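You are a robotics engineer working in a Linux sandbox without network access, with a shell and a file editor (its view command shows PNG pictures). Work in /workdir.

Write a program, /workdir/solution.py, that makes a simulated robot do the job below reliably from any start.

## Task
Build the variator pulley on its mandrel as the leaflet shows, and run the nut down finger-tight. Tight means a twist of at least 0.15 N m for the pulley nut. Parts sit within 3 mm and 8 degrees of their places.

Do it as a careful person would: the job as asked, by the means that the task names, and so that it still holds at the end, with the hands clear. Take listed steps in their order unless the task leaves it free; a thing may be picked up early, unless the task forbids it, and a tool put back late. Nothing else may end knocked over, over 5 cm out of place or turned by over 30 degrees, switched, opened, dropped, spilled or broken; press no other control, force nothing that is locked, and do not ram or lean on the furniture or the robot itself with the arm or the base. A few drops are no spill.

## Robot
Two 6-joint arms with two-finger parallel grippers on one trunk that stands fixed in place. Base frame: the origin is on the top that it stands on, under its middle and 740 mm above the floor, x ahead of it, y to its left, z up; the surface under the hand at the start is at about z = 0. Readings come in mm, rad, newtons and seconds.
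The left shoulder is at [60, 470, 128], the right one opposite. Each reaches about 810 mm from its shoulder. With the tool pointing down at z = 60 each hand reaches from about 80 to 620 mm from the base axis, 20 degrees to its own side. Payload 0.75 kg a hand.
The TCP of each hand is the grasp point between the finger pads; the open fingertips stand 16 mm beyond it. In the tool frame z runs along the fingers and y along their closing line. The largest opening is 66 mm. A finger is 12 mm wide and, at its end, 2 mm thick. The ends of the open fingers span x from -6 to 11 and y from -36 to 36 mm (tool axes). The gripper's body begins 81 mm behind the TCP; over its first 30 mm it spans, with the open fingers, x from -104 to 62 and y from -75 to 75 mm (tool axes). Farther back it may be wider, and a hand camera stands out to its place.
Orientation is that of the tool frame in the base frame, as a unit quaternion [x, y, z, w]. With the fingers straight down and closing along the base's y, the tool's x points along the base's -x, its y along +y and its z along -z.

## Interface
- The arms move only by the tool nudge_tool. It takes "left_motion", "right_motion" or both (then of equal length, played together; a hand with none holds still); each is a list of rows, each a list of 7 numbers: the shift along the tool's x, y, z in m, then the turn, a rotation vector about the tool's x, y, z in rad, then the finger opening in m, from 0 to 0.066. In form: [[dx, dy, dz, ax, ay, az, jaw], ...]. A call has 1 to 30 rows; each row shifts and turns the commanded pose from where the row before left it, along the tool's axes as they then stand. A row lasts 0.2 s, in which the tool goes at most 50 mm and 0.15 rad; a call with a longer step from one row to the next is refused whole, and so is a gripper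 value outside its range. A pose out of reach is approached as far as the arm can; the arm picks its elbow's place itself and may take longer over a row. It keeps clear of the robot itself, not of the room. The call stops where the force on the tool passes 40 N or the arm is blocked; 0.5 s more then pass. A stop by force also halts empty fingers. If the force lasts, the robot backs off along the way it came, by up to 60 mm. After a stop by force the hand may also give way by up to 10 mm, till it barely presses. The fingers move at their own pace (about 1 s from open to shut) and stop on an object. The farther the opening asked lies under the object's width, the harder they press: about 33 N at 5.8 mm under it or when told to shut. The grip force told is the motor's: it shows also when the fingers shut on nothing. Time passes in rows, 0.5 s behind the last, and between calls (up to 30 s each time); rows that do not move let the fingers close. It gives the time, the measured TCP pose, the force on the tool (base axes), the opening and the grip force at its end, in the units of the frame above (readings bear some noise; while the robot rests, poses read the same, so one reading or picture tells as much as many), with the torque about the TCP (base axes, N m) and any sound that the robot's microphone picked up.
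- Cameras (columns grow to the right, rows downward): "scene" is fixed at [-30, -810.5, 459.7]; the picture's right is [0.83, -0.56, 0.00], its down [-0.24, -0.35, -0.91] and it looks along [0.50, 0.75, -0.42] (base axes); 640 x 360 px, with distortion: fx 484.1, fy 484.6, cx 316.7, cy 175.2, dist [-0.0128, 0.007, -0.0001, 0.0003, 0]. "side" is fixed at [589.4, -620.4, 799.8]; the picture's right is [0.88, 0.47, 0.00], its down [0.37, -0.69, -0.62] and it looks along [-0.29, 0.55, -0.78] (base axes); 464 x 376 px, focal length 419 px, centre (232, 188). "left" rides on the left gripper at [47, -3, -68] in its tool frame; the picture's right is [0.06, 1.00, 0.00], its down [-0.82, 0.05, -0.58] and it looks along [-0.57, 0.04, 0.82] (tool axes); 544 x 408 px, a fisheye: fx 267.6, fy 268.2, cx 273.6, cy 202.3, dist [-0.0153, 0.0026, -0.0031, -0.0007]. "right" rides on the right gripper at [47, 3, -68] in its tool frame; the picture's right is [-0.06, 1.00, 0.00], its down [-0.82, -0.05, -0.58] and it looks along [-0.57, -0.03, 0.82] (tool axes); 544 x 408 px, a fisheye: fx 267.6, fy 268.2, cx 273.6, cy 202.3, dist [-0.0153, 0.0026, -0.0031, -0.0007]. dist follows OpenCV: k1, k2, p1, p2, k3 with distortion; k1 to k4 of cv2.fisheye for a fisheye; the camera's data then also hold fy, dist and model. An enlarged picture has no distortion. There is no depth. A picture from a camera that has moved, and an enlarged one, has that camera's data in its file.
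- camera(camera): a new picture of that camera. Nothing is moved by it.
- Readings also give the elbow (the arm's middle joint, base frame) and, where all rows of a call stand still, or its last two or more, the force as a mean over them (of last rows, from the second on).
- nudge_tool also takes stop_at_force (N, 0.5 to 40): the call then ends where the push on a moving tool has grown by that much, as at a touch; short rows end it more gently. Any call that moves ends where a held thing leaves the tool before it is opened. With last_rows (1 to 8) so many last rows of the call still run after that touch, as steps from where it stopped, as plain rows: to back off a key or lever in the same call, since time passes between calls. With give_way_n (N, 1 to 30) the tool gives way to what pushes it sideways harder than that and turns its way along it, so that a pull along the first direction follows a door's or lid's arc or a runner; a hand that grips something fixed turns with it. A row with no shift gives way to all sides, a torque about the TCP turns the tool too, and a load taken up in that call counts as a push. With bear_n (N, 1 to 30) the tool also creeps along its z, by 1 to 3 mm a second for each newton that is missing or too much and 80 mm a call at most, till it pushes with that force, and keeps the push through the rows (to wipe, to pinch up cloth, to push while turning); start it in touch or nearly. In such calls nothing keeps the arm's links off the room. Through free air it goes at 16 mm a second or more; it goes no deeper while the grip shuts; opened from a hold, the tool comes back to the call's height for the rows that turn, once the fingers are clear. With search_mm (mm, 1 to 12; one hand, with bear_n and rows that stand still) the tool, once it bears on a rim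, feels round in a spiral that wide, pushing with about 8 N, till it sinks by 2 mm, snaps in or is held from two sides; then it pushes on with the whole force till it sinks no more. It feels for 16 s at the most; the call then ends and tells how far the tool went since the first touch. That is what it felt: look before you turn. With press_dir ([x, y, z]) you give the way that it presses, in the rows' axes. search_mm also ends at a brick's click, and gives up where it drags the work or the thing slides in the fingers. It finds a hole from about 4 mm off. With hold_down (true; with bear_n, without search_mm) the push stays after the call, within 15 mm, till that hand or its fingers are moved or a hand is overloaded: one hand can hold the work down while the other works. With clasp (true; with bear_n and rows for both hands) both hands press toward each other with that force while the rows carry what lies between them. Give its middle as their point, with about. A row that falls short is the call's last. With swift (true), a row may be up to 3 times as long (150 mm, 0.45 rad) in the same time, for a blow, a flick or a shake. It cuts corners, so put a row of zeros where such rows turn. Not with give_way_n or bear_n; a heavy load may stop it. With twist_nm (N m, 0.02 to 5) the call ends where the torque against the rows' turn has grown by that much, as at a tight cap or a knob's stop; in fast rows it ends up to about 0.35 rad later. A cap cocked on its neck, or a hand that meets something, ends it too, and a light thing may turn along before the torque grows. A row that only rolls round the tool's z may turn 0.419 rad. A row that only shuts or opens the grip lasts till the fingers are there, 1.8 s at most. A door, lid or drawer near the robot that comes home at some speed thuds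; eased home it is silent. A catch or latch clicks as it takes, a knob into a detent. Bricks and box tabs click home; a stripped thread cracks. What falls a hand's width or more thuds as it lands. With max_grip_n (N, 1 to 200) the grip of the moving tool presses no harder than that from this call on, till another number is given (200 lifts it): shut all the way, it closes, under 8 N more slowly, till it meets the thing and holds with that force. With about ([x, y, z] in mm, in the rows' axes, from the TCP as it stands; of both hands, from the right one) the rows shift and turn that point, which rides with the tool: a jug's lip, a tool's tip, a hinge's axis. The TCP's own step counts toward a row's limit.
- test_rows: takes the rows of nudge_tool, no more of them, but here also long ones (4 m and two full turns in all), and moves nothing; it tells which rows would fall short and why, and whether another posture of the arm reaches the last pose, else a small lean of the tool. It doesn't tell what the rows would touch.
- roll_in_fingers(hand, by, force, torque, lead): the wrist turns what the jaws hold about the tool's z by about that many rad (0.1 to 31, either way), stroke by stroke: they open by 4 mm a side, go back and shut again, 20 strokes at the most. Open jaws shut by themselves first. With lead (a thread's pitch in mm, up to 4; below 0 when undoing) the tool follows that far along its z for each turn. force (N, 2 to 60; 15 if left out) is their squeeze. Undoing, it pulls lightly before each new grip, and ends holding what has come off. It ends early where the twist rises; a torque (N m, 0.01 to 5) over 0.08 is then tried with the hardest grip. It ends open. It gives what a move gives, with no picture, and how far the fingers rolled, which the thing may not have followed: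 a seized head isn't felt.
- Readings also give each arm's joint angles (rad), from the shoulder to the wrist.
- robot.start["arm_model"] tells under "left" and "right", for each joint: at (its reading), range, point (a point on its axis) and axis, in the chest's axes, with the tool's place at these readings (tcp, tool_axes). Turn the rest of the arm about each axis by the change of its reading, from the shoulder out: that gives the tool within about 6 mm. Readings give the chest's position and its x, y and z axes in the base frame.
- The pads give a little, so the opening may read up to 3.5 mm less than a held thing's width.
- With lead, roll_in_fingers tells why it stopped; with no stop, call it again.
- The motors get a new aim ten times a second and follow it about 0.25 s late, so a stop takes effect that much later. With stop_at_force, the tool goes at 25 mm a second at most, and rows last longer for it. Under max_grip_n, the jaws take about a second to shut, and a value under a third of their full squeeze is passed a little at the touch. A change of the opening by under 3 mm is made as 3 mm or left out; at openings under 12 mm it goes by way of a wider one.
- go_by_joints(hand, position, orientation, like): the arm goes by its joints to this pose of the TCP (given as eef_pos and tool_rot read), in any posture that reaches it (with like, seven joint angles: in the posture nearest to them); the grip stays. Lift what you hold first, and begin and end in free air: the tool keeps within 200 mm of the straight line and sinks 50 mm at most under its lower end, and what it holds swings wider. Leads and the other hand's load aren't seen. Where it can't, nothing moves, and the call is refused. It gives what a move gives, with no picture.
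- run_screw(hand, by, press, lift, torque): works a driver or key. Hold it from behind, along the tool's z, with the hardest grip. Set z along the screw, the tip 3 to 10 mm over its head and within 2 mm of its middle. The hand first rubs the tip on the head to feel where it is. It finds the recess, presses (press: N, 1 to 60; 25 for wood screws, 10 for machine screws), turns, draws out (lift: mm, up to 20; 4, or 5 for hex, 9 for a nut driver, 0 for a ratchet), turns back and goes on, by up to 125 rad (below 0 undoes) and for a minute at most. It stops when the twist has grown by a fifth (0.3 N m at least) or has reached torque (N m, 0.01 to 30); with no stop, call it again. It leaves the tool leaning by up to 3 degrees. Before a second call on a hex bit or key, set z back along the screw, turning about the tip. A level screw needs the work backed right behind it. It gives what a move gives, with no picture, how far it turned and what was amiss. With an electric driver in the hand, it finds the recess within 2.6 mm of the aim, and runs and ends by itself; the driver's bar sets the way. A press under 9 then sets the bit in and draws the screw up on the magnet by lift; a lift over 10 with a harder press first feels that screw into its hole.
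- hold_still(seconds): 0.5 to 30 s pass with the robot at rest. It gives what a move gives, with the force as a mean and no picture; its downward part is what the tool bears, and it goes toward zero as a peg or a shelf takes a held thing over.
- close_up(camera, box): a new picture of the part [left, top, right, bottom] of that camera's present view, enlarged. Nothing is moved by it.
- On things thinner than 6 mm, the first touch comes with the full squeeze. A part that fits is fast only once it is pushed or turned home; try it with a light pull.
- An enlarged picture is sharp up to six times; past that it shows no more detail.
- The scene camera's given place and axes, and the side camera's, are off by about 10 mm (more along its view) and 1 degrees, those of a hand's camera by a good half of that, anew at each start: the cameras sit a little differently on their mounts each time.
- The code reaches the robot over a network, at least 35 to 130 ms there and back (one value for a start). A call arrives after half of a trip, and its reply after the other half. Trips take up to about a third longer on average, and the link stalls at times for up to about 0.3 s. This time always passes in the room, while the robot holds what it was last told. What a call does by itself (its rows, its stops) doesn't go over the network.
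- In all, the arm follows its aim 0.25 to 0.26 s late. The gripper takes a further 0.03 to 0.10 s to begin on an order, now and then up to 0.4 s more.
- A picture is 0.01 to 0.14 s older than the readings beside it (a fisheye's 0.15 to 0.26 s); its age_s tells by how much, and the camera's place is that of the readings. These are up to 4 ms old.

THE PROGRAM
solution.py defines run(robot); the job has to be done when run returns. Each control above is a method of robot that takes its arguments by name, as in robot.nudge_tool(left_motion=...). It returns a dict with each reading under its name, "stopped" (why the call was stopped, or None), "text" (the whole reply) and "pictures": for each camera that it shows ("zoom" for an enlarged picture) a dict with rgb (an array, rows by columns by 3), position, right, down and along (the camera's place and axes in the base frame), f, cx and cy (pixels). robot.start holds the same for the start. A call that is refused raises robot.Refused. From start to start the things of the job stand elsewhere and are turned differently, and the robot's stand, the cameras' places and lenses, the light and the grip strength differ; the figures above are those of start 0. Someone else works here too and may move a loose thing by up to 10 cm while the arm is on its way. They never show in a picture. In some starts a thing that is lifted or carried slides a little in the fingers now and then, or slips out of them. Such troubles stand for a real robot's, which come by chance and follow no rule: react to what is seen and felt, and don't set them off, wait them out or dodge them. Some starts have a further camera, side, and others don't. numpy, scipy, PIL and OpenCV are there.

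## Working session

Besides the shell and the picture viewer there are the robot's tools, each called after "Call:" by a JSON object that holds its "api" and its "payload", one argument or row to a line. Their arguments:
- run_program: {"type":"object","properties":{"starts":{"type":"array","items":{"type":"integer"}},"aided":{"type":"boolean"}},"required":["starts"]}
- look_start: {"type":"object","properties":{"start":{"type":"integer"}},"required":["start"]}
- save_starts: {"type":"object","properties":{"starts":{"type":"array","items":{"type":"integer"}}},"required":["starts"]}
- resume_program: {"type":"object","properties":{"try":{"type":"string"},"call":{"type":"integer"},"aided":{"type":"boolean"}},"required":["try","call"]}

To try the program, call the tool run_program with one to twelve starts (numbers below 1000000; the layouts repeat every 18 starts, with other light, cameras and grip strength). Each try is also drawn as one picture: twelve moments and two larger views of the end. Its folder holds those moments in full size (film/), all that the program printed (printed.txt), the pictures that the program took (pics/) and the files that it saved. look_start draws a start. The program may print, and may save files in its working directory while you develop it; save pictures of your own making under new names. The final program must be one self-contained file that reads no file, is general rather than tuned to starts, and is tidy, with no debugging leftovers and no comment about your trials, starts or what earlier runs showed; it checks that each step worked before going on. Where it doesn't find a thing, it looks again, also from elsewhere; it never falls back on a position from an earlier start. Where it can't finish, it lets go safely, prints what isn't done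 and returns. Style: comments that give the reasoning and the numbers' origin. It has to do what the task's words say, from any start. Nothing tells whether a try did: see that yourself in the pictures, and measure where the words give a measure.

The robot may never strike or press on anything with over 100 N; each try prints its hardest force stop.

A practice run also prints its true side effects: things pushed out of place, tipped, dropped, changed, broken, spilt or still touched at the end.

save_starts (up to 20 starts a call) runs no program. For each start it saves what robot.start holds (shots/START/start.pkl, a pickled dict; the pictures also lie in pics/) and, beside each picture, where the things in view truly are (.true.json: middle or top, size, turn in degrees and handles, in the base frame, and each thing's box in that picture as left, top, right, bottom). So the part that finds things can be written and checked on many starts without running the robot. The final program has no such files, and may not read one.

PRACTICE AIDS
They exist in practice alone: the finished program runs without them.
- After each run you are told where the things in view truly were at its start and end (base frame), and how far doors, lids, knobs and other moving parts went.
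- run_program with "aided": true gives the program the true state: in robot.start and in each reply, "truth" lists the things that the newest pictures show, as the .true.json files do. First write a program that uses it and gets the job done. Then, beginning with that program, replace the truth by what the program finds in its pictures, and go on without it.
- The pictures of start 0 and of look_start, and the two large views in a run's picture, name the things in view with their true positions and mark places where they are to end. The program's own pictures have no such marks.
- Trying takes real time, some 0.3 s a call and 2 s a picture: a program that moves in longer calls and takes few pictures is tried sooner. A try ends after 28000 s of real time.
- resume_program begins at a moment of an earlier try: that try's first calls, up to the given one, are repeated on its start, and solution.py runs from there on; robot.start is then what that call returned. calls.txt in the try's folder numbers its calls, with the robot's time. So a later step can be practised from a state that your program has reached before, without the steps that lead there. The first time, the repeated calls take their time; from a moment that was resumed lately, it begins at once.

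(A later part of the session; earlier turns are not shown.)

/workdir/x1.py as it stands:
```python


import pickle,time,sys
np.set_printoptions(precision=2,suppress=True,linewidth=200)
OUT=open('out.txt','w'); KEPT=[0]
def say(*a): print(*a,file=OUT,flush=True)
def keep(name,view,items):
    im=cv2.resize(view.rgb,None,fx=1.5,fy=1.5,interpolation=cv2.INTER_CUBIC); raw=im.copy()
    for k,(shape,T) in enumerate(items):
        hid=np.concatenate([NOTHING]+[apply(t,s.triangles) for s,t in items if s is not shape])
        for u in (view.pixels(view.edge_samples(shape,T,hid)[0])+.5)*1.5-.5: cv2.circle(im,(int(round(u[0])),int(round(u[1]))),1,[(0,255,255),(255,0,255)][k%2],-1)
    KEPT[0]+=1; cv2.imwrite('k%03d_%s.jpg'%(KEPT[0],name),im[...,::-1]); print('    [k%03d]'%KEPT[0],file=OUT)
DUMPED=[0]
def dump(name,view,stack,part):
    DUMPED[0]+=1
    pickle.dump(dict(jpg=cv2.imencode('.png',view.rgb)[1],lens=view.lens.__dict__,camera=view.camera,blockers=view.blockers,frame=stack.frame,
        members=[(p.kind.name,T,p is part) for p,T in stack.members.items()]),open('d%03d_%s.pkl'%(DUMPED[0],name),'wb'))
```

```bash
cd /workdir && cat > /tmp/r.py <<'E'
import re,glob,numpy as np
np.set_printoptions(precision=1,suppress=True,linewidth=200)
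num=lambda s:[float(x) for x in re.findall(r'-?\d+\.?\d*',s)]
seqs=[]
for f in sorted(glob.glob('runs/01[78]_*/out.txt')):
    cur=[];ctx=''
    for l in open(f):
        if l.startswith('choose'): kind=' '.join(l.split()[1:3]); ctx='pick'
        if l.startswith('deliver'): ctx='seat' if 'True' in l else 'down'
        if l.startswith('   sink'): cur.append(num(l))
        elif cur and not l.startswith('    ['): seqs.append((f[5:15],kind,ctx,np.array(cur))); cur=[]
for c in('seat','down'):
  for f,k,ctx,a in seqs:
    if ctx==c and len(a)>1 and (f.startswith('018_start4') or f.startswith('018_start6') or f.startswith('018_start2')): print(f[4:],k[:8],ctx,'Fz',a[-5:,6],'lag',(a[:,3]-a[:,0])[-5:],'end',a[-1,3])
p=[a for f,k,ctx,a in seqs if ctx=='pick']
print(np.percentile([a[-1,6] for a in p],[0,5,25,50,75,95,100]), np.percentile([a[-1,3] for a in p],[0,5,25,50,75,95,100]), np.percentile([a[-1,6]-a[0,6] for a in p if len(a)>1],[0,5,25,50,75,95,100]))
E
python3 /tmp/r.py
```

```text
start2 steel bu seat Fz [ 2.2  3.3  3.3  4.  10.1] lag [ 0.6  0.4  0.3 -0.2  2.7] end -0.3
start2 sliding  seat Fz [0.6 2.1 0.8 1.3 1. ] lag [0.7 1.4 1.2 2.  1.9] end -1.1
start2 roller 4 seat Fz [4.2 3.4 8.5] lag [0.9 0.8 2.8] end -0.25
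start2 roller 3 seat Fz [ 4.   3.2 12.1] lag [-0.2  0.2  2.4] end -0.65
start2 roller 4 seat Fz [3.6 4.1 6.9] lag [1.6 0.1 2.9] end -0.06
start2 roller 4 seat Fz [0.5 3.6 9.9] lag [0.8 1.2 2.7] end -0.34
start2 roller 5 seat Fz [ 3.2  5.   2.7 11.2] lag [-1.7  0.9 -0.1  2.9] end -0.12
start2 roller 2 seat Fz [ 3.8  3.8 10.5] lag [-0.3  0.1  2. ] end -0.98
start2 ramp pla seat Fz [ 2.9  1.9  2.1  3.6 10.3] lag [0.8 0.4 0.3 0.2 3.3] end 0.32
start2 slide gu seat Fz [3.5 4.3 3.9 4.1 7.3] lag [ 0.2 -1.   0.6 -0.   1.6] end -1.35
start2 slide gu seat Fz [3.3 3.8 4.4 5.7] lag [-0.6  0.1  0.9  2.4] end -0.63
start2 slide gu seat Fz [2.5 4.1 3.  3.9 7. ] lag [-0.6 -0.6 -0.5  0.1  1.6] end -1.41
start2 washer 3 seat Fz [3.3 3.9 4.1 4.5 6.1] lag [-2.6 -0.2  0.3  1.8  2.9] end -0.1
start2 nut 0.7 seat Fz [ 1.  10.8] lag [0.1 3.9] end 0.94
start4 steel bu seat Fz [0.3 2.6 2.6 3.9 6.4] lag [2.9 2.6 1.9 3.  4.2] end 39.78
start4 steel bu seat Fz [4.5 4.4 5.1 4.8 8.7] lag [2.  2.3 1.8 2.  3.3] end 0.26
start4 sliding  seat Fz [0.4 1. ] lag [3.2 4. ] end 32.2
start4 sliding  seat Fz [0.5 1.6 1.4 0.8] lag [1.9 3.4 3.2 3.9] end 15.06
start4 sliding  seat Fz [1.  0.8 1. ] lag [1.3 3.2 4.5] end 1.5
start4 roller 2 seat Fz [3.7 3.4 7.8] lag [0.4 0.3 3. ] end -0.03
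start4 roller 1 seat Fz [3.2 3.9 9.4] lag [1.1 0.8 2.7] end -0.3
start4 roller 1 seat Fz [2.8 4.1 4.5 7.5] lag [1.  0.4 0.7 2.6] end -0.36
start4 roller 1 seat Fz [2.9 3.7 6.4] lag [0.6 0.6 2.1] end -0.87
start4 roller 1 seat Fz [3.3 3.6 2.7 8.6] lag [0.2 1.  0.7 2.9] end -0.08
start4 roller 2 seat Fz [ 3.8  3.3  3.2 11.7] lag [-0.3 -0.6  0.1  1.9] end -1.05
start4 ramp pla seat Fz [2.  2.4 3.1] lag [1.8 2.9 3.9] end 19.91
start4 ramp pla seat Fz [1.6 2.9 3.6 2.3] lag [2.9 3.5 2.5 3.6] end 0.62
start4 slide gu seat Fz [3.1 2.5 4.  8.8] lag [-0.3 -0.4 -0.2  1.5] end -1.46
start4 slide gu seat Fz [3.5 4.3 3.2 4.2 8.5] lag [0.4 1.2 0.3 0.3 3. ] end 0.04
start4 slide gu seat Fz [4.  6.4 3.5 7.9] lag [ 0.2  1.5 -0.2  2.7] end -0.26
start4 washer 0 seat Fz [ 3.6  3.7  3.6 11.4] lag [-1.1 -0.   0.3  2.7] end -0.27
start4 nut 0.0 seat Fz [ 3.2  3.5 13.5] lag [0.8 0.8 3.3] end 0.28
start6 steel bu seat Fz [ 2.8  3.7  4.8  3.4 11.7] lag [-0.6 -0.9 -0.   0.2  2.6] end -0.37
start6 sliding  seat Fz [1.  1.8 3.1 1.5 9.1] lag [ 0.2  0.6  0.3 -0.1  2.3] end -0.74
start6 roller 2 seat Fz [ 3.4  4.1  3.5 11. ] lag [-0.9  0.1  0.6  2.4] end -0.58
start6 roller 3 seat Fz [4.1 4.4 6.5] lag [-0.2  0.2  2.2] end -0.83
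start6 roller 3 seat Fz [2.9 4.  9.2] lag [1.2 1.4 2.1] end -0.9
start6 roller 3 seat Fz [2.8 4.  3.6 6.2] lag [ 0.4 -0.2  0.6  1.6] end -1.36
start6 roller 3 seat Fz [2.4 4.1 6.9] lag [-0.8  1.2  2.8] end -0.24
start6 roller 2 seat Fz [3.5 4.  3.3 3.6] lag [1.8 1.9 3.3 4.2] end 1.16
start6 ramp pla seat Fz [2.5 2.8 2.6 2.8 8.9] lag [1.1 1.2 1.7 1.7 3.1] end 0.06
start6 slide gu seat Fz [3.7 3.2 4.2 5.5] lag [-0.2 -1.2 -0.5  1.9] end -1.11
start6 slide gu seat Fz [ 6.4 14.7] lag [2.8 6.2] end 11.9
start6 slide gu seat Fz [2.2 3.  6.9] lag [-0.5  1.1  3. ] end 0.01
start6 slide gu seat Fz [1.2 4.2 3.6 7.8] lag [-0.8  0.5  0.1  1.8] end -1.22
start6 washer 2 seat Fz [0.4 4.3 4.  4.3] lag [1.5 1.2 3.5 3.6] end 0.65
start6 nut 0.3 seat Fz [ 5.1 14.1] lag [-0.9  3.9] end 0.92
[ 1.6  2.6  3.4  4.   4.6 10.  15. ] [-2.1 -0.9 -0.3  0.2  0.6  1.3  2. ] [-2.3 -1.2 -0.5  0.   0.9  6.7 10.9]
```

```bash
cd /workdir && cat >> /tmp/r.py <<'E'
print('----')
for f,k,ctx,a in seqs:
    if ctx=='pick' and a[:,6].max()>5.6: print(f,k,a[:,6],a[:,3])
E
python3 /tmp/r.py | sed -n '/----/,$p'; grep -h "^choose" runs/018_start[156]/out.txt | cut -c1-70 | head -60
```

```text
----
017_start0 steel bush [8.4 9.3] [0.8 0.6]
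017_start0 ramp plate [ 3.4 12.4] [1.8 0.3]
018_start1 slide guide [ 4.1 10.4 15. ] [ 3.3  1.6 -0.3]
018_start1 slide guide [ 3.5 13.4] [-0.1 -0.3]
018_start1 nut 0.4 [4.7 9.6] [0.4 0. ]
018_start2 slide guide [0.2 7.8] [1.2 0.3]
018_start3 roller 2.9 [ 4.9 10.5] [-0.1 -0.2]
018_start3 ramp plate [2.4 8.2] [ 0.3 -0.1]
018_start3 slide guide [ 4.1 13.9] [ 0.  -0.6]
018_start3 slide guide [3.  6.9] [ 0.2 -0.5]
018_start3 nut 2.6 [ 6.8 10.3] [0.5 0.5]
018_start6 slide guide [ 6.2 14.6] [1.3 1.3]
018_start6 slide guide [ 3.7 10. ] [ 0.6 -1.6]
018_start6 nut 0.3 [ 4.6 10. ] [1.3 0.5]
choose steel bush 4.1 left 4 [214.06 306.49  16.65] 215.5 211.6
choose steel bush 4.2 left 4 [214.06 306.49  16.65] 222.5 211.6
choose steel bush 4.2 left 4 [214.06 306.49  16.65] 227.1 211.6
choose sliding face 0.5 right 81 [213.64 -48.97  18.73] 269.6 211.6
choose roller 2.3 right 0 [ 293.29 -221.57   16.98] 276.1 315.0
choose roller 3.3 right 0 [ 331.6  -221.49   16.67] 276.1 357.7
choose roller 3.3 right 0 [ 293.91 -266.86   16.76] 276.1 400.9
choose roller 2.7 right 0 [ 331.41 -266.13   16.68] 276.1 440.3
choose roller 2.6 right 0 [ 294.01 -311.73   16.54] 276.1 474.1
choose roller 2.6 right 0 [ 332.02 -310.97   16.13] 276.1 507.7
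choose ramp plate 1.7 right 2 [255.29 118.14   4.35] 276.1 541.1
choose slide guide 0.2 right 54 [ 286.87 -412.32    8.54] 276.1 584.6
choose slide guide 1.2 right 17 [ 133.87 -218.07    9.68] 276.1 622.2
choose slide guide 18.3 left 67 [348.73  50.75   9.5 ] 276.1 651.4
choose slide guide 9.2 left 13 [230.  230.    5.5] 697.7 662.4
choose slide guide 9.2 left 13 [230.  230.    5.5] 743.1 662.4
choose slide guide 0.8 right 54 [ 130. -170.   10.] 779.0 662.4
choose washer 0.2 right 2 [ 420.14 -344.1    16.26] 785.6 814.8
choose nut 4.6 left 3 [504.79 147.8    7.49] 785.6 846.4
choose nut 0.4 right 1 [270.  10.   7.] 881.8 853.2
choose steel bush 1.2 left 9 [174.73 -13.22  17.09] 198.2 201.6
choose sliding face 0.2 left 15 [211.08 182.34  18.79] 246.2 206.8
choose roller 3.6 left 0 [ 249.88 -120.2    16.65] 286.1 206.8
choose roller 4.4 left 0 [ 287.55 -120.87   16.8 ] 317.2 206.8
choose roller 3.3 left 0 [ 248.86 -165.27   16.05] 356.0 206.8
choose roller 4.8 left 0 [ 286.93 -166.05   16.24] 396.9 206.8
choose roller 5.0 right 0 [ 248.34 -210.57   15.92] 435.8 206.8
choose roller 2.6 right 0 [ 286.45 -211.25   15.6 ] 443.4 476.1
choose ramp plate 0.5 left 15 [444.12 352.19   4.23] 443.4 512.1
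choose slide guide 0.9 left 17 [415.97 203.48  10.4 ] 550.9 518.1
choose slide guide 0.7 left 89 [374.95 177.39  12.74] 583.6 518.1
choose slide guide 2.5 right 88 [ 518.79 -273.34    8.61] 620.7 518.1
choose washer 1.9 right 0 [ 373.62 -246.6    16.17] 627.0 661.7
choose nut 0.4 left 1 [211.48  43.32   7.09] 627.0 700.0
choose steel bush 0.0 left 8 [318.38 232.27  17.48] 223.0 211.7
choose sliding face 0.0 left 16 [141.56 138.53  19.81] 262.6 211.7
choose roller 2.0 left 0 [222.74 -71.94  17.58] 302.1 211.7
choose roller 3.4 left 0 [184.48 -72.04  17.02] 333.6 211.7
choose roller 3.2 left 0 [ 223.   -116.92   17.48] 369.5 211.7
choose roller 3.5 left 0 [ 184.84 -117.03   17.19] 404.1 211.7
choose roller 3.7 left 0 [ 223.15 -162.     17.49] 440.8 211.7
choose roller 2.9 right 0 [ 187.16 -162.19   17.51] 471.8 211.7
choose ramp plate 0.3 left 16 [393.67 387.39   4.92] 476.9 509.7
choose slide guide 0.6 left 17 [316.18 154.3   19.83] 555.7 517.1
choose slide guide 4.6 right 126 [ 215.52 -195.85   17.11] 590.3 517.1
choose slide guide 0.5 left 90 [220. -10.  10.] 599.6 627.7
choose slide guide 5.0 right 18 [ 494.   -201.5     8.88] 676.7 633.5
choose slide guide 0.5 left 54 [220. -10.  10.] 685.3 728.4
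choose washer 2.8 right 0 [ 311.25 -195.03   17.51] 765.4 733.2
choose nut 0.7 left 3 [135.35  42.71   7.1 ] 770.7 799.8
choose nut 3.4 left 3 [135.35  42.71   7.1 ] 808.1 806.8
choose nut 4.2 left 17 [135.35  42.71   7.1 ] 809.6 806.8
choose nut 4.5 left 17 [135.35  42.71   7.1 ] 812.4 806.8
choose nut 5.0 right 7 [135.35  42.71   7.1 ] 815.1 806.8
choose nut 0.3 left 0 [230. -10.   7.] 818.1 858.6
```

```bash
cd /workdir && for s in 017_start0 018_start1 018_start3 018_start6; do grep -v "\[k\|sight\|examine\|lift" runs/$s/out.txt | awk '/^choose/{buf=""; hit=0; act=1} act{buf=buf "\n" substr($0,1,90)} act&&/sink/{n=split($0,a,","); v=a[n]+0; if (v>8) hit=1} act&&/hold/{if(hit) print buf; act=0}' ; done | head -150
```

```text
(no output)
```

```bash
cd /workdir && ls && wc -l src/*.py x1.py && cat mk.sh && cat src/a_geom.py src/b_view.py
```

```text
c1.py
c5.py
dev.py
e.py
g1.py
m2.py
m3.py
m4.py
m5.py
m6.py
mk.sh
mock.py
mont.py
old
p1.py
pics
runs
s1.py
s2.py
s3.py
s4.py
shots
solution.py
src
start0
t.py
tr.py
v
v1.py
x1.py
   216 src/a_geom.py
   215 src/b_view.py
   241 src/c_parts.py
    84 src/d_kin.py
    86 src/e_arm.py
   121 src/f_room.py
   198 src/g_hand.py
    63 src/h_calibrate.py
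   119 src/i_chart.py
   159 src/j_lookout.py
    93 src/k_stack.py
    90 src/l_plan.py
    73 src/m_nut.py
   199 src/n_job.py
    17 x1.py
  1974 total
#!/bin/bash
cd /workdir; cat src/[a-y]_*.py "$@" > solution.py
import collections
import contextlib
import functools
import itertools
import math

import cv2
import numpy as np
from scipy import ndimage
from scipy.optimize import least_squares
from scipy.spatial.transform import Rotation

DEG = math.pi / 180
X, Y, Z = np.eye(3)
inv = np.linalg.inv


# --------------------------------------------------------------------------
# Poses are 4x4 matrices; lengths are in mm.
# --------------------------------------------------------------------------

def rot(vector):
    return cv2.Rodrigues(np.asarray(vector, float))[0]


def rotvec(matrix):
    m = matrix
    sine = np.array([m[2, 1] - m[1, 2], m[0, 2] - m[2, 0], m[1, 0] - m[0, 1]]) / 2
    cosine, size = (m[0, 0] + m[1, 1] + m[2, 2] - 1) / 2, math.sqrt(sine @ sine)
    if cosine < -0.99:
        return Rotation.from_matrix(m[:3, :3]).as_rotvec()
    return sine * (math.atan2(size, cosine) / size if size > 1e-12 else 1.0)


def spin(axis, angles):
    """Rotation matrices round one axis by an angle or an array of them."""
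    x, y, z = axis
    cross = np.array([[0, -z, y], [z, 0, -x], [-y, x, 0]])
    angles = np.asarray(angles)[..., None, None]
    return np.eye(3) + np.sin(angles) * cross + (1 - np.cos(angles)) * (cross @ cross)


def pose(position=(0, 0, 0), rotation=np.eye(3)):
    """A pose, or a stack of them if positions or rotations come as stacks."""
    out = np.zeros(np.broadcast_shapes(np.shape(position)[:-1], np.shape(rotation)[:-2]) + (4, 4))
    out[..., :3, :3], out[..., :3, 3], out[..., 3, 3] = rotation, position, 1
    return out


def turned(vector, about=(0, 0, 0)):
    """The pose that turns by a rotation vector round a point."""
    rotation = rot(vector)
    return pose(about - rotation @ about, rotation)


def upright(position, yaw=0.0):
    return pose(position, spin(Z, yaw))


def raised(p, height):
    return pose(Z * height) @ p


def apply(p, points):
    return np.asarray(points, float) @ p[:3, :3].T + p[:3, 3]


def unit(v):
    v = np.asarray(v, float)
    return v / (np.linalg.norm(v, axis=-1, keepdims=True) + 1e-12)


def norm(v):
    return float(np.linalg.norm(v))


def wrap(angle, period=2 * math.pi):
    return (angle + period / 2) % period - period / 2


def heading(v):
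    return math.atan2(v[1], v[0])


def polar(radius, angle, z=0.0):
    return np.array([radius * math.cos(angle), radius * math.sin(angle), z])


def angle_between(a, b):
    return math.acos(np.clip(unit(a) @ unit(b), -1, 1))


def swing(a, b):
    """Rotation vector of the shortest turn from direction a to direction b."""
    return unit(np.cross(a, b)) * angle_between(a, b)


def difference(a, b):
    """Shift and turn, in the outer axes, that lead from pose b to pose a."""
    return np.r_[a[:3, 3] - b[:3, 3], rotvec(a[:3, :3] @ b[:3, :3].T)]


def displaced(p, step):
    return pose(p[:3, 3] + step[:3], rot(step[3:]) @ p[:3, :3])


# --------------------------------------------------------------------------
# Shapes: triangles that hide things, and edges that show in a picture.
# --------------------------------------------------------------------------

NOTHING = np.zeros((0, 3, 3))


class Shape:
    def __init__(self):
        self.triangles = NOTHING
        self.points = np.zeros((0, 3))
        self.tangents = np.zeros((0, 3))
        self.cylinders = []

    def line(self, a, b, step=1.0):
        a, b = np.asarray(a, float), np.asarray(b, float)
        count = max(1, round(norm(b - a) / step))
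        share = (np.arange(count)[:, None] + 0.5) / count
        return self._edge(a + share * (b - a), np.tile(unit(b - a), (count, 1)))

    def outline(self, corners, step=1.0):
        for a, b in zip(corners, np.roll(corners, -1, axis=0)):
            self.line(a, b, step)
        return self

    def circle(self, radius, z, step=1.0, start=0.0, end=2 * math.pi):
        count = max(3, round((end - start) * radius / step))
        a = start + (end - start) * (np.arange(count) + 0.5) / count
        return self._edge(np.c_[radius * np.cos(a), radius * np.sin(a), np.full(count, z)],
                          np.c_[-np.sin(a), np.cos(a), np.zeros(count)])

    def flanks(self, radius, low, high, step=1.0):
        """The two outline edges of a cylinder round z; they depend on the view."""
        self.cylinders.append((radius, np.arange(low + step / 2, high, step)))
        return self

    def lathe(self, profile, sides=24):
        """Surface of revolution round z through the (radius, z) points."""
        a = np.arange(sides) * 2 * math.pi / sides
        rings = [np.c_[r * np.cos(a), r * np.sin(a), np.full(sides, z)] for r, z in profile]
        for lower, upper in zip(rings, rings[1:]):
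            self._band(lower, upper)
        return self

    def block(self, lower, upper):
        """Solid between two convex polygons with matching corners."""
        lower, upper = np.asarray(lower, float), np.asarray(upper, float)
        self._band(lower, upper)
        for cap in (lower, upper):
            self._faces([cap[[0, i, i + 1]] for i in range(1, len(cap) - 1)])
        return self

    def box(self, low, high):
        (x0, y0, z0), (x1, y1, z1) = low, high
        return self.block(rectangle(x0, x1, y0, y1, z0), rectangle(x0, x1, y0, y1, z1))

    def add(self, other, placement, edges=True):
        self._faces(apply(placement, other.triangles))
        if not edges:
            return self
        if placement[2, 2] > 0.999 and norm(placement[:2, 3]) < 0.5:
            self.cylinders += [(radius, heights + placement[2, 3]) for radius, heights in other.cylinders]
        return self._edge(apply(placement, other.points), other.tangents @ placement[:3, :3].T)

    def samples(self, eye):
        """Edge points and their directions for an eye given in the shape's own frame."""
        points, tangents = [self.points], [self.tangents]
        reach = math.hypot(eye[0], eye[1])
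        for radius, heights in self.cylinders:
            if reach > 1.5 * radius:
                for side in (-1, 1):
                    foot = polar(radius, heading(eye) + side * math.acos(radius / reach))
                    points.append(foot + heights[:, None] * Z)
                    tangents.append(np.tile(Z, (len(heights), 1)))
        return np.vstack(points), np.vstack(tangents)

    def _edge(self, points, tangents):
        self.points = np.vstack([self.points, points])
        self.tangents = np.vstack([self.tangents, tangents])
        return self

    def _faces(self, triangles):
        self.triangles = np.concatenate([self.triangles, np.reshape(triangles, (-1, 3, 3))])

    def _band(self, lower, upper):
        lower_next, upper_next = np.roll(lower, -1, axis=0), np.roll(upper, -1, axis=0)
        self._faces(np.stack([lower, lower_next, upper_next], axis=1))
        self._faces(np.stack([lower, upper_next, upper], axis=1))


def rectangle(x0, x1, y0, y1, z):
    return np.array([[x0, y0, z], [x1, y0, z], [x1, y1, z], [x0, y1, z]], float)


def hexagon(radius, z):
    return np.array([polar(radius, i * 60 * DEG, z) for i in range(6)])


def first_hit(eye, rays, triangles):
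    """Distance along each unit ray to the nearest triangle (inf where there is none)."""
    if not len(triangles) or not len(rays):
        return np.full(len(rays), np.inf)
    a, b, c = np.moveaxis(triangles - eye, 1, 0)
    walls = [np.cross(a, b), np.cross(b, c), np.cross(c, a)]
    volume = np.einsum('ij,ij->i', a, walls[1])
    u, v, w = (np.float32(rays) @ np.float32(wall.T * np.sign(volume)) for wall in walls)
    ray, face = np.nonzero((u > 0) & (v > 0) & (w > 0))
    out = np.full(len(rays), np.inf)
    np.minimum.at(out, ray, np.abs(volume[face]) / (u[ray, face] + v[ray, face] + w[ray, face]))
    return out


# --------------------------------------------------------------------------
# Pictures, and fitting a shape's edges to them.
# --------------------------------------------------------------------------

EDGE_FLOOR = 0.16   # colour step (root of 8-bit values, over 2 px) that stands out of the grain


class Lens:
    """Projection of one picture, in the camera's own frame."""

    def __init__(self, picture):
        self.focal = np.array([picture['f'], picture.get('fy', picture['f'])], float)
        self.centre = np.array([picture['cx'], picture['cy']], float) - 0.5
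        self.model, self.dist = picture.get('model'), picture.get('dist')
        self.size = np.array(picture['rgb'].shape[1::-1])

    def _radius(self, angle):
        """Distance from the picture's centre, in focal lengths, of a ray so far off the axis."""
        if self.model == 'fisheye':
            return angle * np.polyval([*self.dist[::-1], 1], angle ** 2)
        r = np.tan(np.minimum(angle, 1.5))
        return r * np.polyval([self.dist[1], self.dist[0], 1], r ** 2) if self.model else r

    def pixels(self, points):
        side = np.linalg.norm(points[..., :2], axis=-1, keepdims=True) + 1e-9
        radius = self._radius(np.arctan2(side, points[..., 2:]))
        return points[..., :2] / side * radius * self.focal + self.centre

    def rays(self, pixels):
        flat = (pixels - self.centre) / self.focal
        angles = np.linspace(0, 1.4, 1400)
        angle = np.interp(np.linalg.norm(flat, axis=-1, keepdims=True), self._radius(angles), angles)
        return np.concatenate([unit(flat) * np.sin(angle), np.cos(angle)], axis=-1)

    def shows(self, pixels, margin=2):
        inside = np.all((pixels >= margin) & (pixels <= self.size - 1 - margin), axis=-1)
        if self.model == 'fisheye':  # the image circle ends 1.07 focal lengths out
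            inside &= np.linalg.norm((pixels - self.centre) / self.focal, axis=-1) < 1.03
        return inside


def stated_pose(picture):
    u, _, vt = np.linalg.svd(np.column_stack([picture[k] for k in ('right', 'down', 'along')]))
    return pose(picture['position'], u @ vt)


def lookup(image, pixels):
    """Bilinear values of an image at an (n, m, 2) array of pixel places."""
    return cv2.remap(image, np.float32(pixels), None, cv2.INTER_LINEAR, borderMode=cv2.BORDER_REPLICATE)


class View:
    """A picture with its lens and the camera's pose."""

    def __init__(self, picture, camera):
        self.lens, self.camera, self.rgb = Lens(picture), camera, picture['rgb']
        # The square root evens out contrast between lit and shaded places.
        self.tone = cv2.GaussianBlur(np.sqrt(np.float32(self.rgb) + 4), (0, 0), 0.8)
        self.blockers, self.maps = NOTHING, {}

    @property
    def eye(self):
        return self.camera[:3, 3]

    def pixels(self, points):
        return self.lens.pixels(apply(inv(self.camera), points))

    def rays(self, pixels):
        return self.lens.rays(np.asarray(pixels, float)) @ self.camera[:3, :3].T

    def on_level(self, pixels, z):
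        rays = self.rays(pixels)
        return self.eye + rays * (z - self.eye[2]) / np.minimum(rays[..., 2:], -1e-3)

    def scale(self, point):
        """Pixels per mm at a point, across the line of sight."""
        across = unit(np.cross(point - self.eye, self.camera[:3, 1]))
        return norm(self.pixels(point + across) - self.pixels(point))

    def sees(self, points, triangles, slack=0.7):
        """Which points lie in the picture with nothing in front of them."""
        seen = self.lens.shows(self.pixels(points))
        offsets = points[seen] - self.eye
        hit = first_hit(self.eye, unit(offsets), np.concatenate([triangles, self.blockers]))
        seen[seen] = hit > np.linalg.norm(offsets, axis=1) - slack
        return seen

    def edge_samples(self, shape, placement, hiding=NOTHING, most=1500):
        """The shape's visible edge points and their directions."""
        points, tangents = shape.samples(apply(inv(placement), self.eye))
        chosen = slice(None, None, math.ceil(len(points) / most))
        points, tangents = apply(placement, points[chosen]), tangents[chosen] @ placement[:3, :3].T
        seen = self.sees(points, np.concatenate([apply(placement, shape.triangles), hiding]))
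        seen &= np.abs(np.sum(unit(points - self.eye) * tangents, axis=1)) < 0.985
        return points[seen], tangents[seen]

    def edge_normals(self, points, tangents):
        """Pixel places of edge points, and the unit normals of the edges there."""
        pixels = self.pixels(points)
        along = unit(self.pixels(points + 0.1 * tangents) - pixels)
        return pixels, np.stack([-along[..., 1], along[..., 0]], axis=-1)

    def find_edges(self, pixels, normals, reach, keep=3):
        """Offsets along each normal of the strongest colour steps, and their strengths."""
        step = max(0.5, reach / 24)
        count = math.ceil(reach / step) + 3
        offsets = np.arange(-count, count + 1) * step
        along = np.c_[normals[:, 1], -normals[:, 0]][:, None]
        line = pixels[:, None] + normals[:, None] * offsets[:, None]
        profile = sum(lookup(self.tone, line + along * shift) for shift in (-3, -1.5, 0, 1.5, 3)) / 5
        lag = max(1, round(1 / step))
        slope = np.linalg.norm(profile[:, 2 * lag:] - profile[:, :-2 * lag], axis=2)
        before, here, after = slope[:, :-2], slope[:, 1:-1], slope[:, 2:]
        peaks = np.where((here > before) & (here >= after) & (here > EDGE_FLOOR), here, 0)
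        place = offsets[lag + 1:-lag - 1] + step * 0.5 * (after - before) / np.maximum(2 * here - before - after, 1e-6)
        best = np.argsort(-peaks, axis=1)[:, :keep]
        return np.take_along_axis(place, best, 1), np.take_along_axis(peaks, best, 1)

    def edge_maps(self, shrink):
        """For each of eight directions, how clear an edge lies near each place of the shrunk picture."""
        if shrink not in self.maps:
            small = cv2.resize(self.tone, None, fx=1 / shrink, fy=1 / shrink, interpolation=cv2.INTER_AREA)
            gx, gy = (cv2.Sobel(small, -1, a, 1 - a) / 4 for a in (1, 0))
            maps = []
            for angle in np.arange(8) * math.pi / 8:
                c, s = math.cos(angle), math.sin(angle)
                clear = np.linalg.norm(c * gx + s * gy, axis=2) - 1.5 * np.linalg.norm(s * gx - c * gy, axis=2)
                clear = cv2.dilate(np.maximum(clear - EDGE_FLOOR, 0), np.ones((3, 3)))
                maps.append(clear / (clear + 4 * EDGE_FLOOR))
            self.maps[shrink] = np.array(maps)
        return self.maps[shrink]

    def slide(self, shape, placement, reach, hiding=NOTHING, shrink=2):
        """Shift a shape across the view, by up to reach mm, to where its edges agree best."""
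        points, tangents = self.edge_samples(shape, placement, hiding, most=240)
        if len(points) < 12:
            return 0.0, placement
        pixels, normals = self.edge_normals(points, tangents)
        middle = points.mean(axis=0)
        r = math.ceil(reach * self.scale(middle) / shrink)
        maps = np.pad(self.edge_maps(shrink), ((0, 0), (r, r + 1), (r, r + 1)))
        kinds = np.round(np.arctan2(normals[:, 1], normals[:, 0]) * 8 / math.pi).astype(int) % 8
        score = sum(maps[kind, v:v + 2 * r + 1, u:u + 2 * r + 1]
                    for kind, (u, v) in zip(kinds, np.int32((pixels + 0.5) / shrink)))
        score = cv2.GaussianBlur(score / len(points), (0, 0), 0.8)
        shift = shrink * (np.array(np.unravel_index(score.argmax(), score.shape))[::-1] - r)
        moved = self.eye + self.rays(self.pixels(middle) + shift) * norm(middle - self.eye)
        return float(score.max()), pose(moved - middle) @ placement


def edge_weights(misfit, strength, spread):
    """How much each candidate edge counts, given how far it lies from the model's edge."""
    like = np.minimum(strength / (4 * EDGE_FLOOR), 1) * np.exp(-0.5 * (misfit / spread) ** 2)
    return like / (like.sum(axis=1, keepdims=True) + 0.15)


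Fit = collections.namedtuple('Fit', 'pose match support')
# A shape in a picture, the triangles that hide it, and its pose on the body that is being fitted.
Sight = collections.namedtuple('Sight', 'view shape hiding offset', defaults=(NOTHING, np.eye(4)))


def fit_edges(sights, start, spread, frame=None, expected=None, reaches=(8, 5, 3, 2)):
    """Move a pose till the shape's edges lie on the pictures' edges.

    spread: how far the pose may be from the expected one, in mm along and degrees round
    the axes of frame (by default the base's axes through the shape's origin).
    match is the share of the visible edges that were found. support weighs the edges found
    against those missed, so that of two poses that both match, the one that explains more wins.
    """
    expected = start if expected is None else expected
    frame = pose(start[:3, 3]) if frame is None else frame
    prior = np.diag(1 / (np.array(spread) * [1, 1, 1, DEG, DEG, DEG]) ** 2)
    current = start
    for reach in reaches:
        found = []
        for view, shape, hiding, offset in sights:
            points, tangents = view.edge_samples(shape, current @ offset, hiding)
            if len(points) >= 12:
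                pixels, normals = view.edge_normals(points, tangents)
                across = unit(np.cross(tangents, points - view.eye))
                gain = np.sum((view.pixels(points + 0.1 * across) - pixels) * normals, axis=1) / 0.1
                slope = across * gain[:, None] @ frame[:3, :3]
                # Neighbouring samples share their errors: the shape is good to about 0.06 mm, an edge
                # to half a pixel, and a picture is worth some forty independent samples.
                trust = min(1, 40 / len(points)) / (0.5 ** 2 + (0.06 * gain) ** 2)
                found.append((np.c_[slope, np.cross(apply(inv(frame), points), slope)], trust,
                              *view.find_edges(pixels, normals, reach)))
        if not found:
            return Fit(start, 0.0, 0.0)
        jacobian, trust, offsets, strengths = (np.concatenate(column) for column in zip(*found))
        so_far = difference(inv(frame) @ current @ inv(expected) @ frame, np.eye(4))
        step = np.zeros(6)
        for share in (2, 2, 3, 3, 4, 4):
            weights = edge_weights(offsets - (jacobian @ step)[:, None], strengths, max(reach / share, 0.8))
            information = jacobian.T @ (jacobian * (trust * weights.sum(axis=1))[:, None])
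            step = np.linalg.solve(information + prior,
                                   jacobian.T @ (trust * np.sum(weights * offsets, axis=1)) - prior @ so_far)
        current = frame @ pose(step[:3], rot(step[3:])) @ inv(frame) @ current
    found = weights.sum(axis=1)
    return Fit(current, float(found.mean()), float(np.sum(found - 0.4)))


def best_fits(view, kind, guesses, spread, reach, hiding=NOTHING, keep=3, frame=None):
    """Fits from the most promising of several guesses, each up to reach mm off; the best comes first."""
    # Shrunk to a radius of some 35 px, a shape may be 5 degrees or a twentieth of its size off.
    shrink = int(np.clip(round(kind.radius * view.scale(apply(guesses[0], kind.middle)) / 35), 2, 6))
    slid = [view.slide(kind.shape, guess, reach, hiding, shrink) + (guess,) for guess in guesses]
    fits = []
    for _, start, guess in sorted(slid, key=lambda s: -s[0])[:keep]:
        fits.append(fit_edges([Sight(view, kind.shape, hiding)], start, spread,
                              pose(apply(start, kind.middle)) if frame is None else frame, guess,
                              reaches=(4 * shrink, 3 * shrink, 2 * shrink, 4, 3, 2)))
    return sorted(fits, key=lambda fit: -fit.support)
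```

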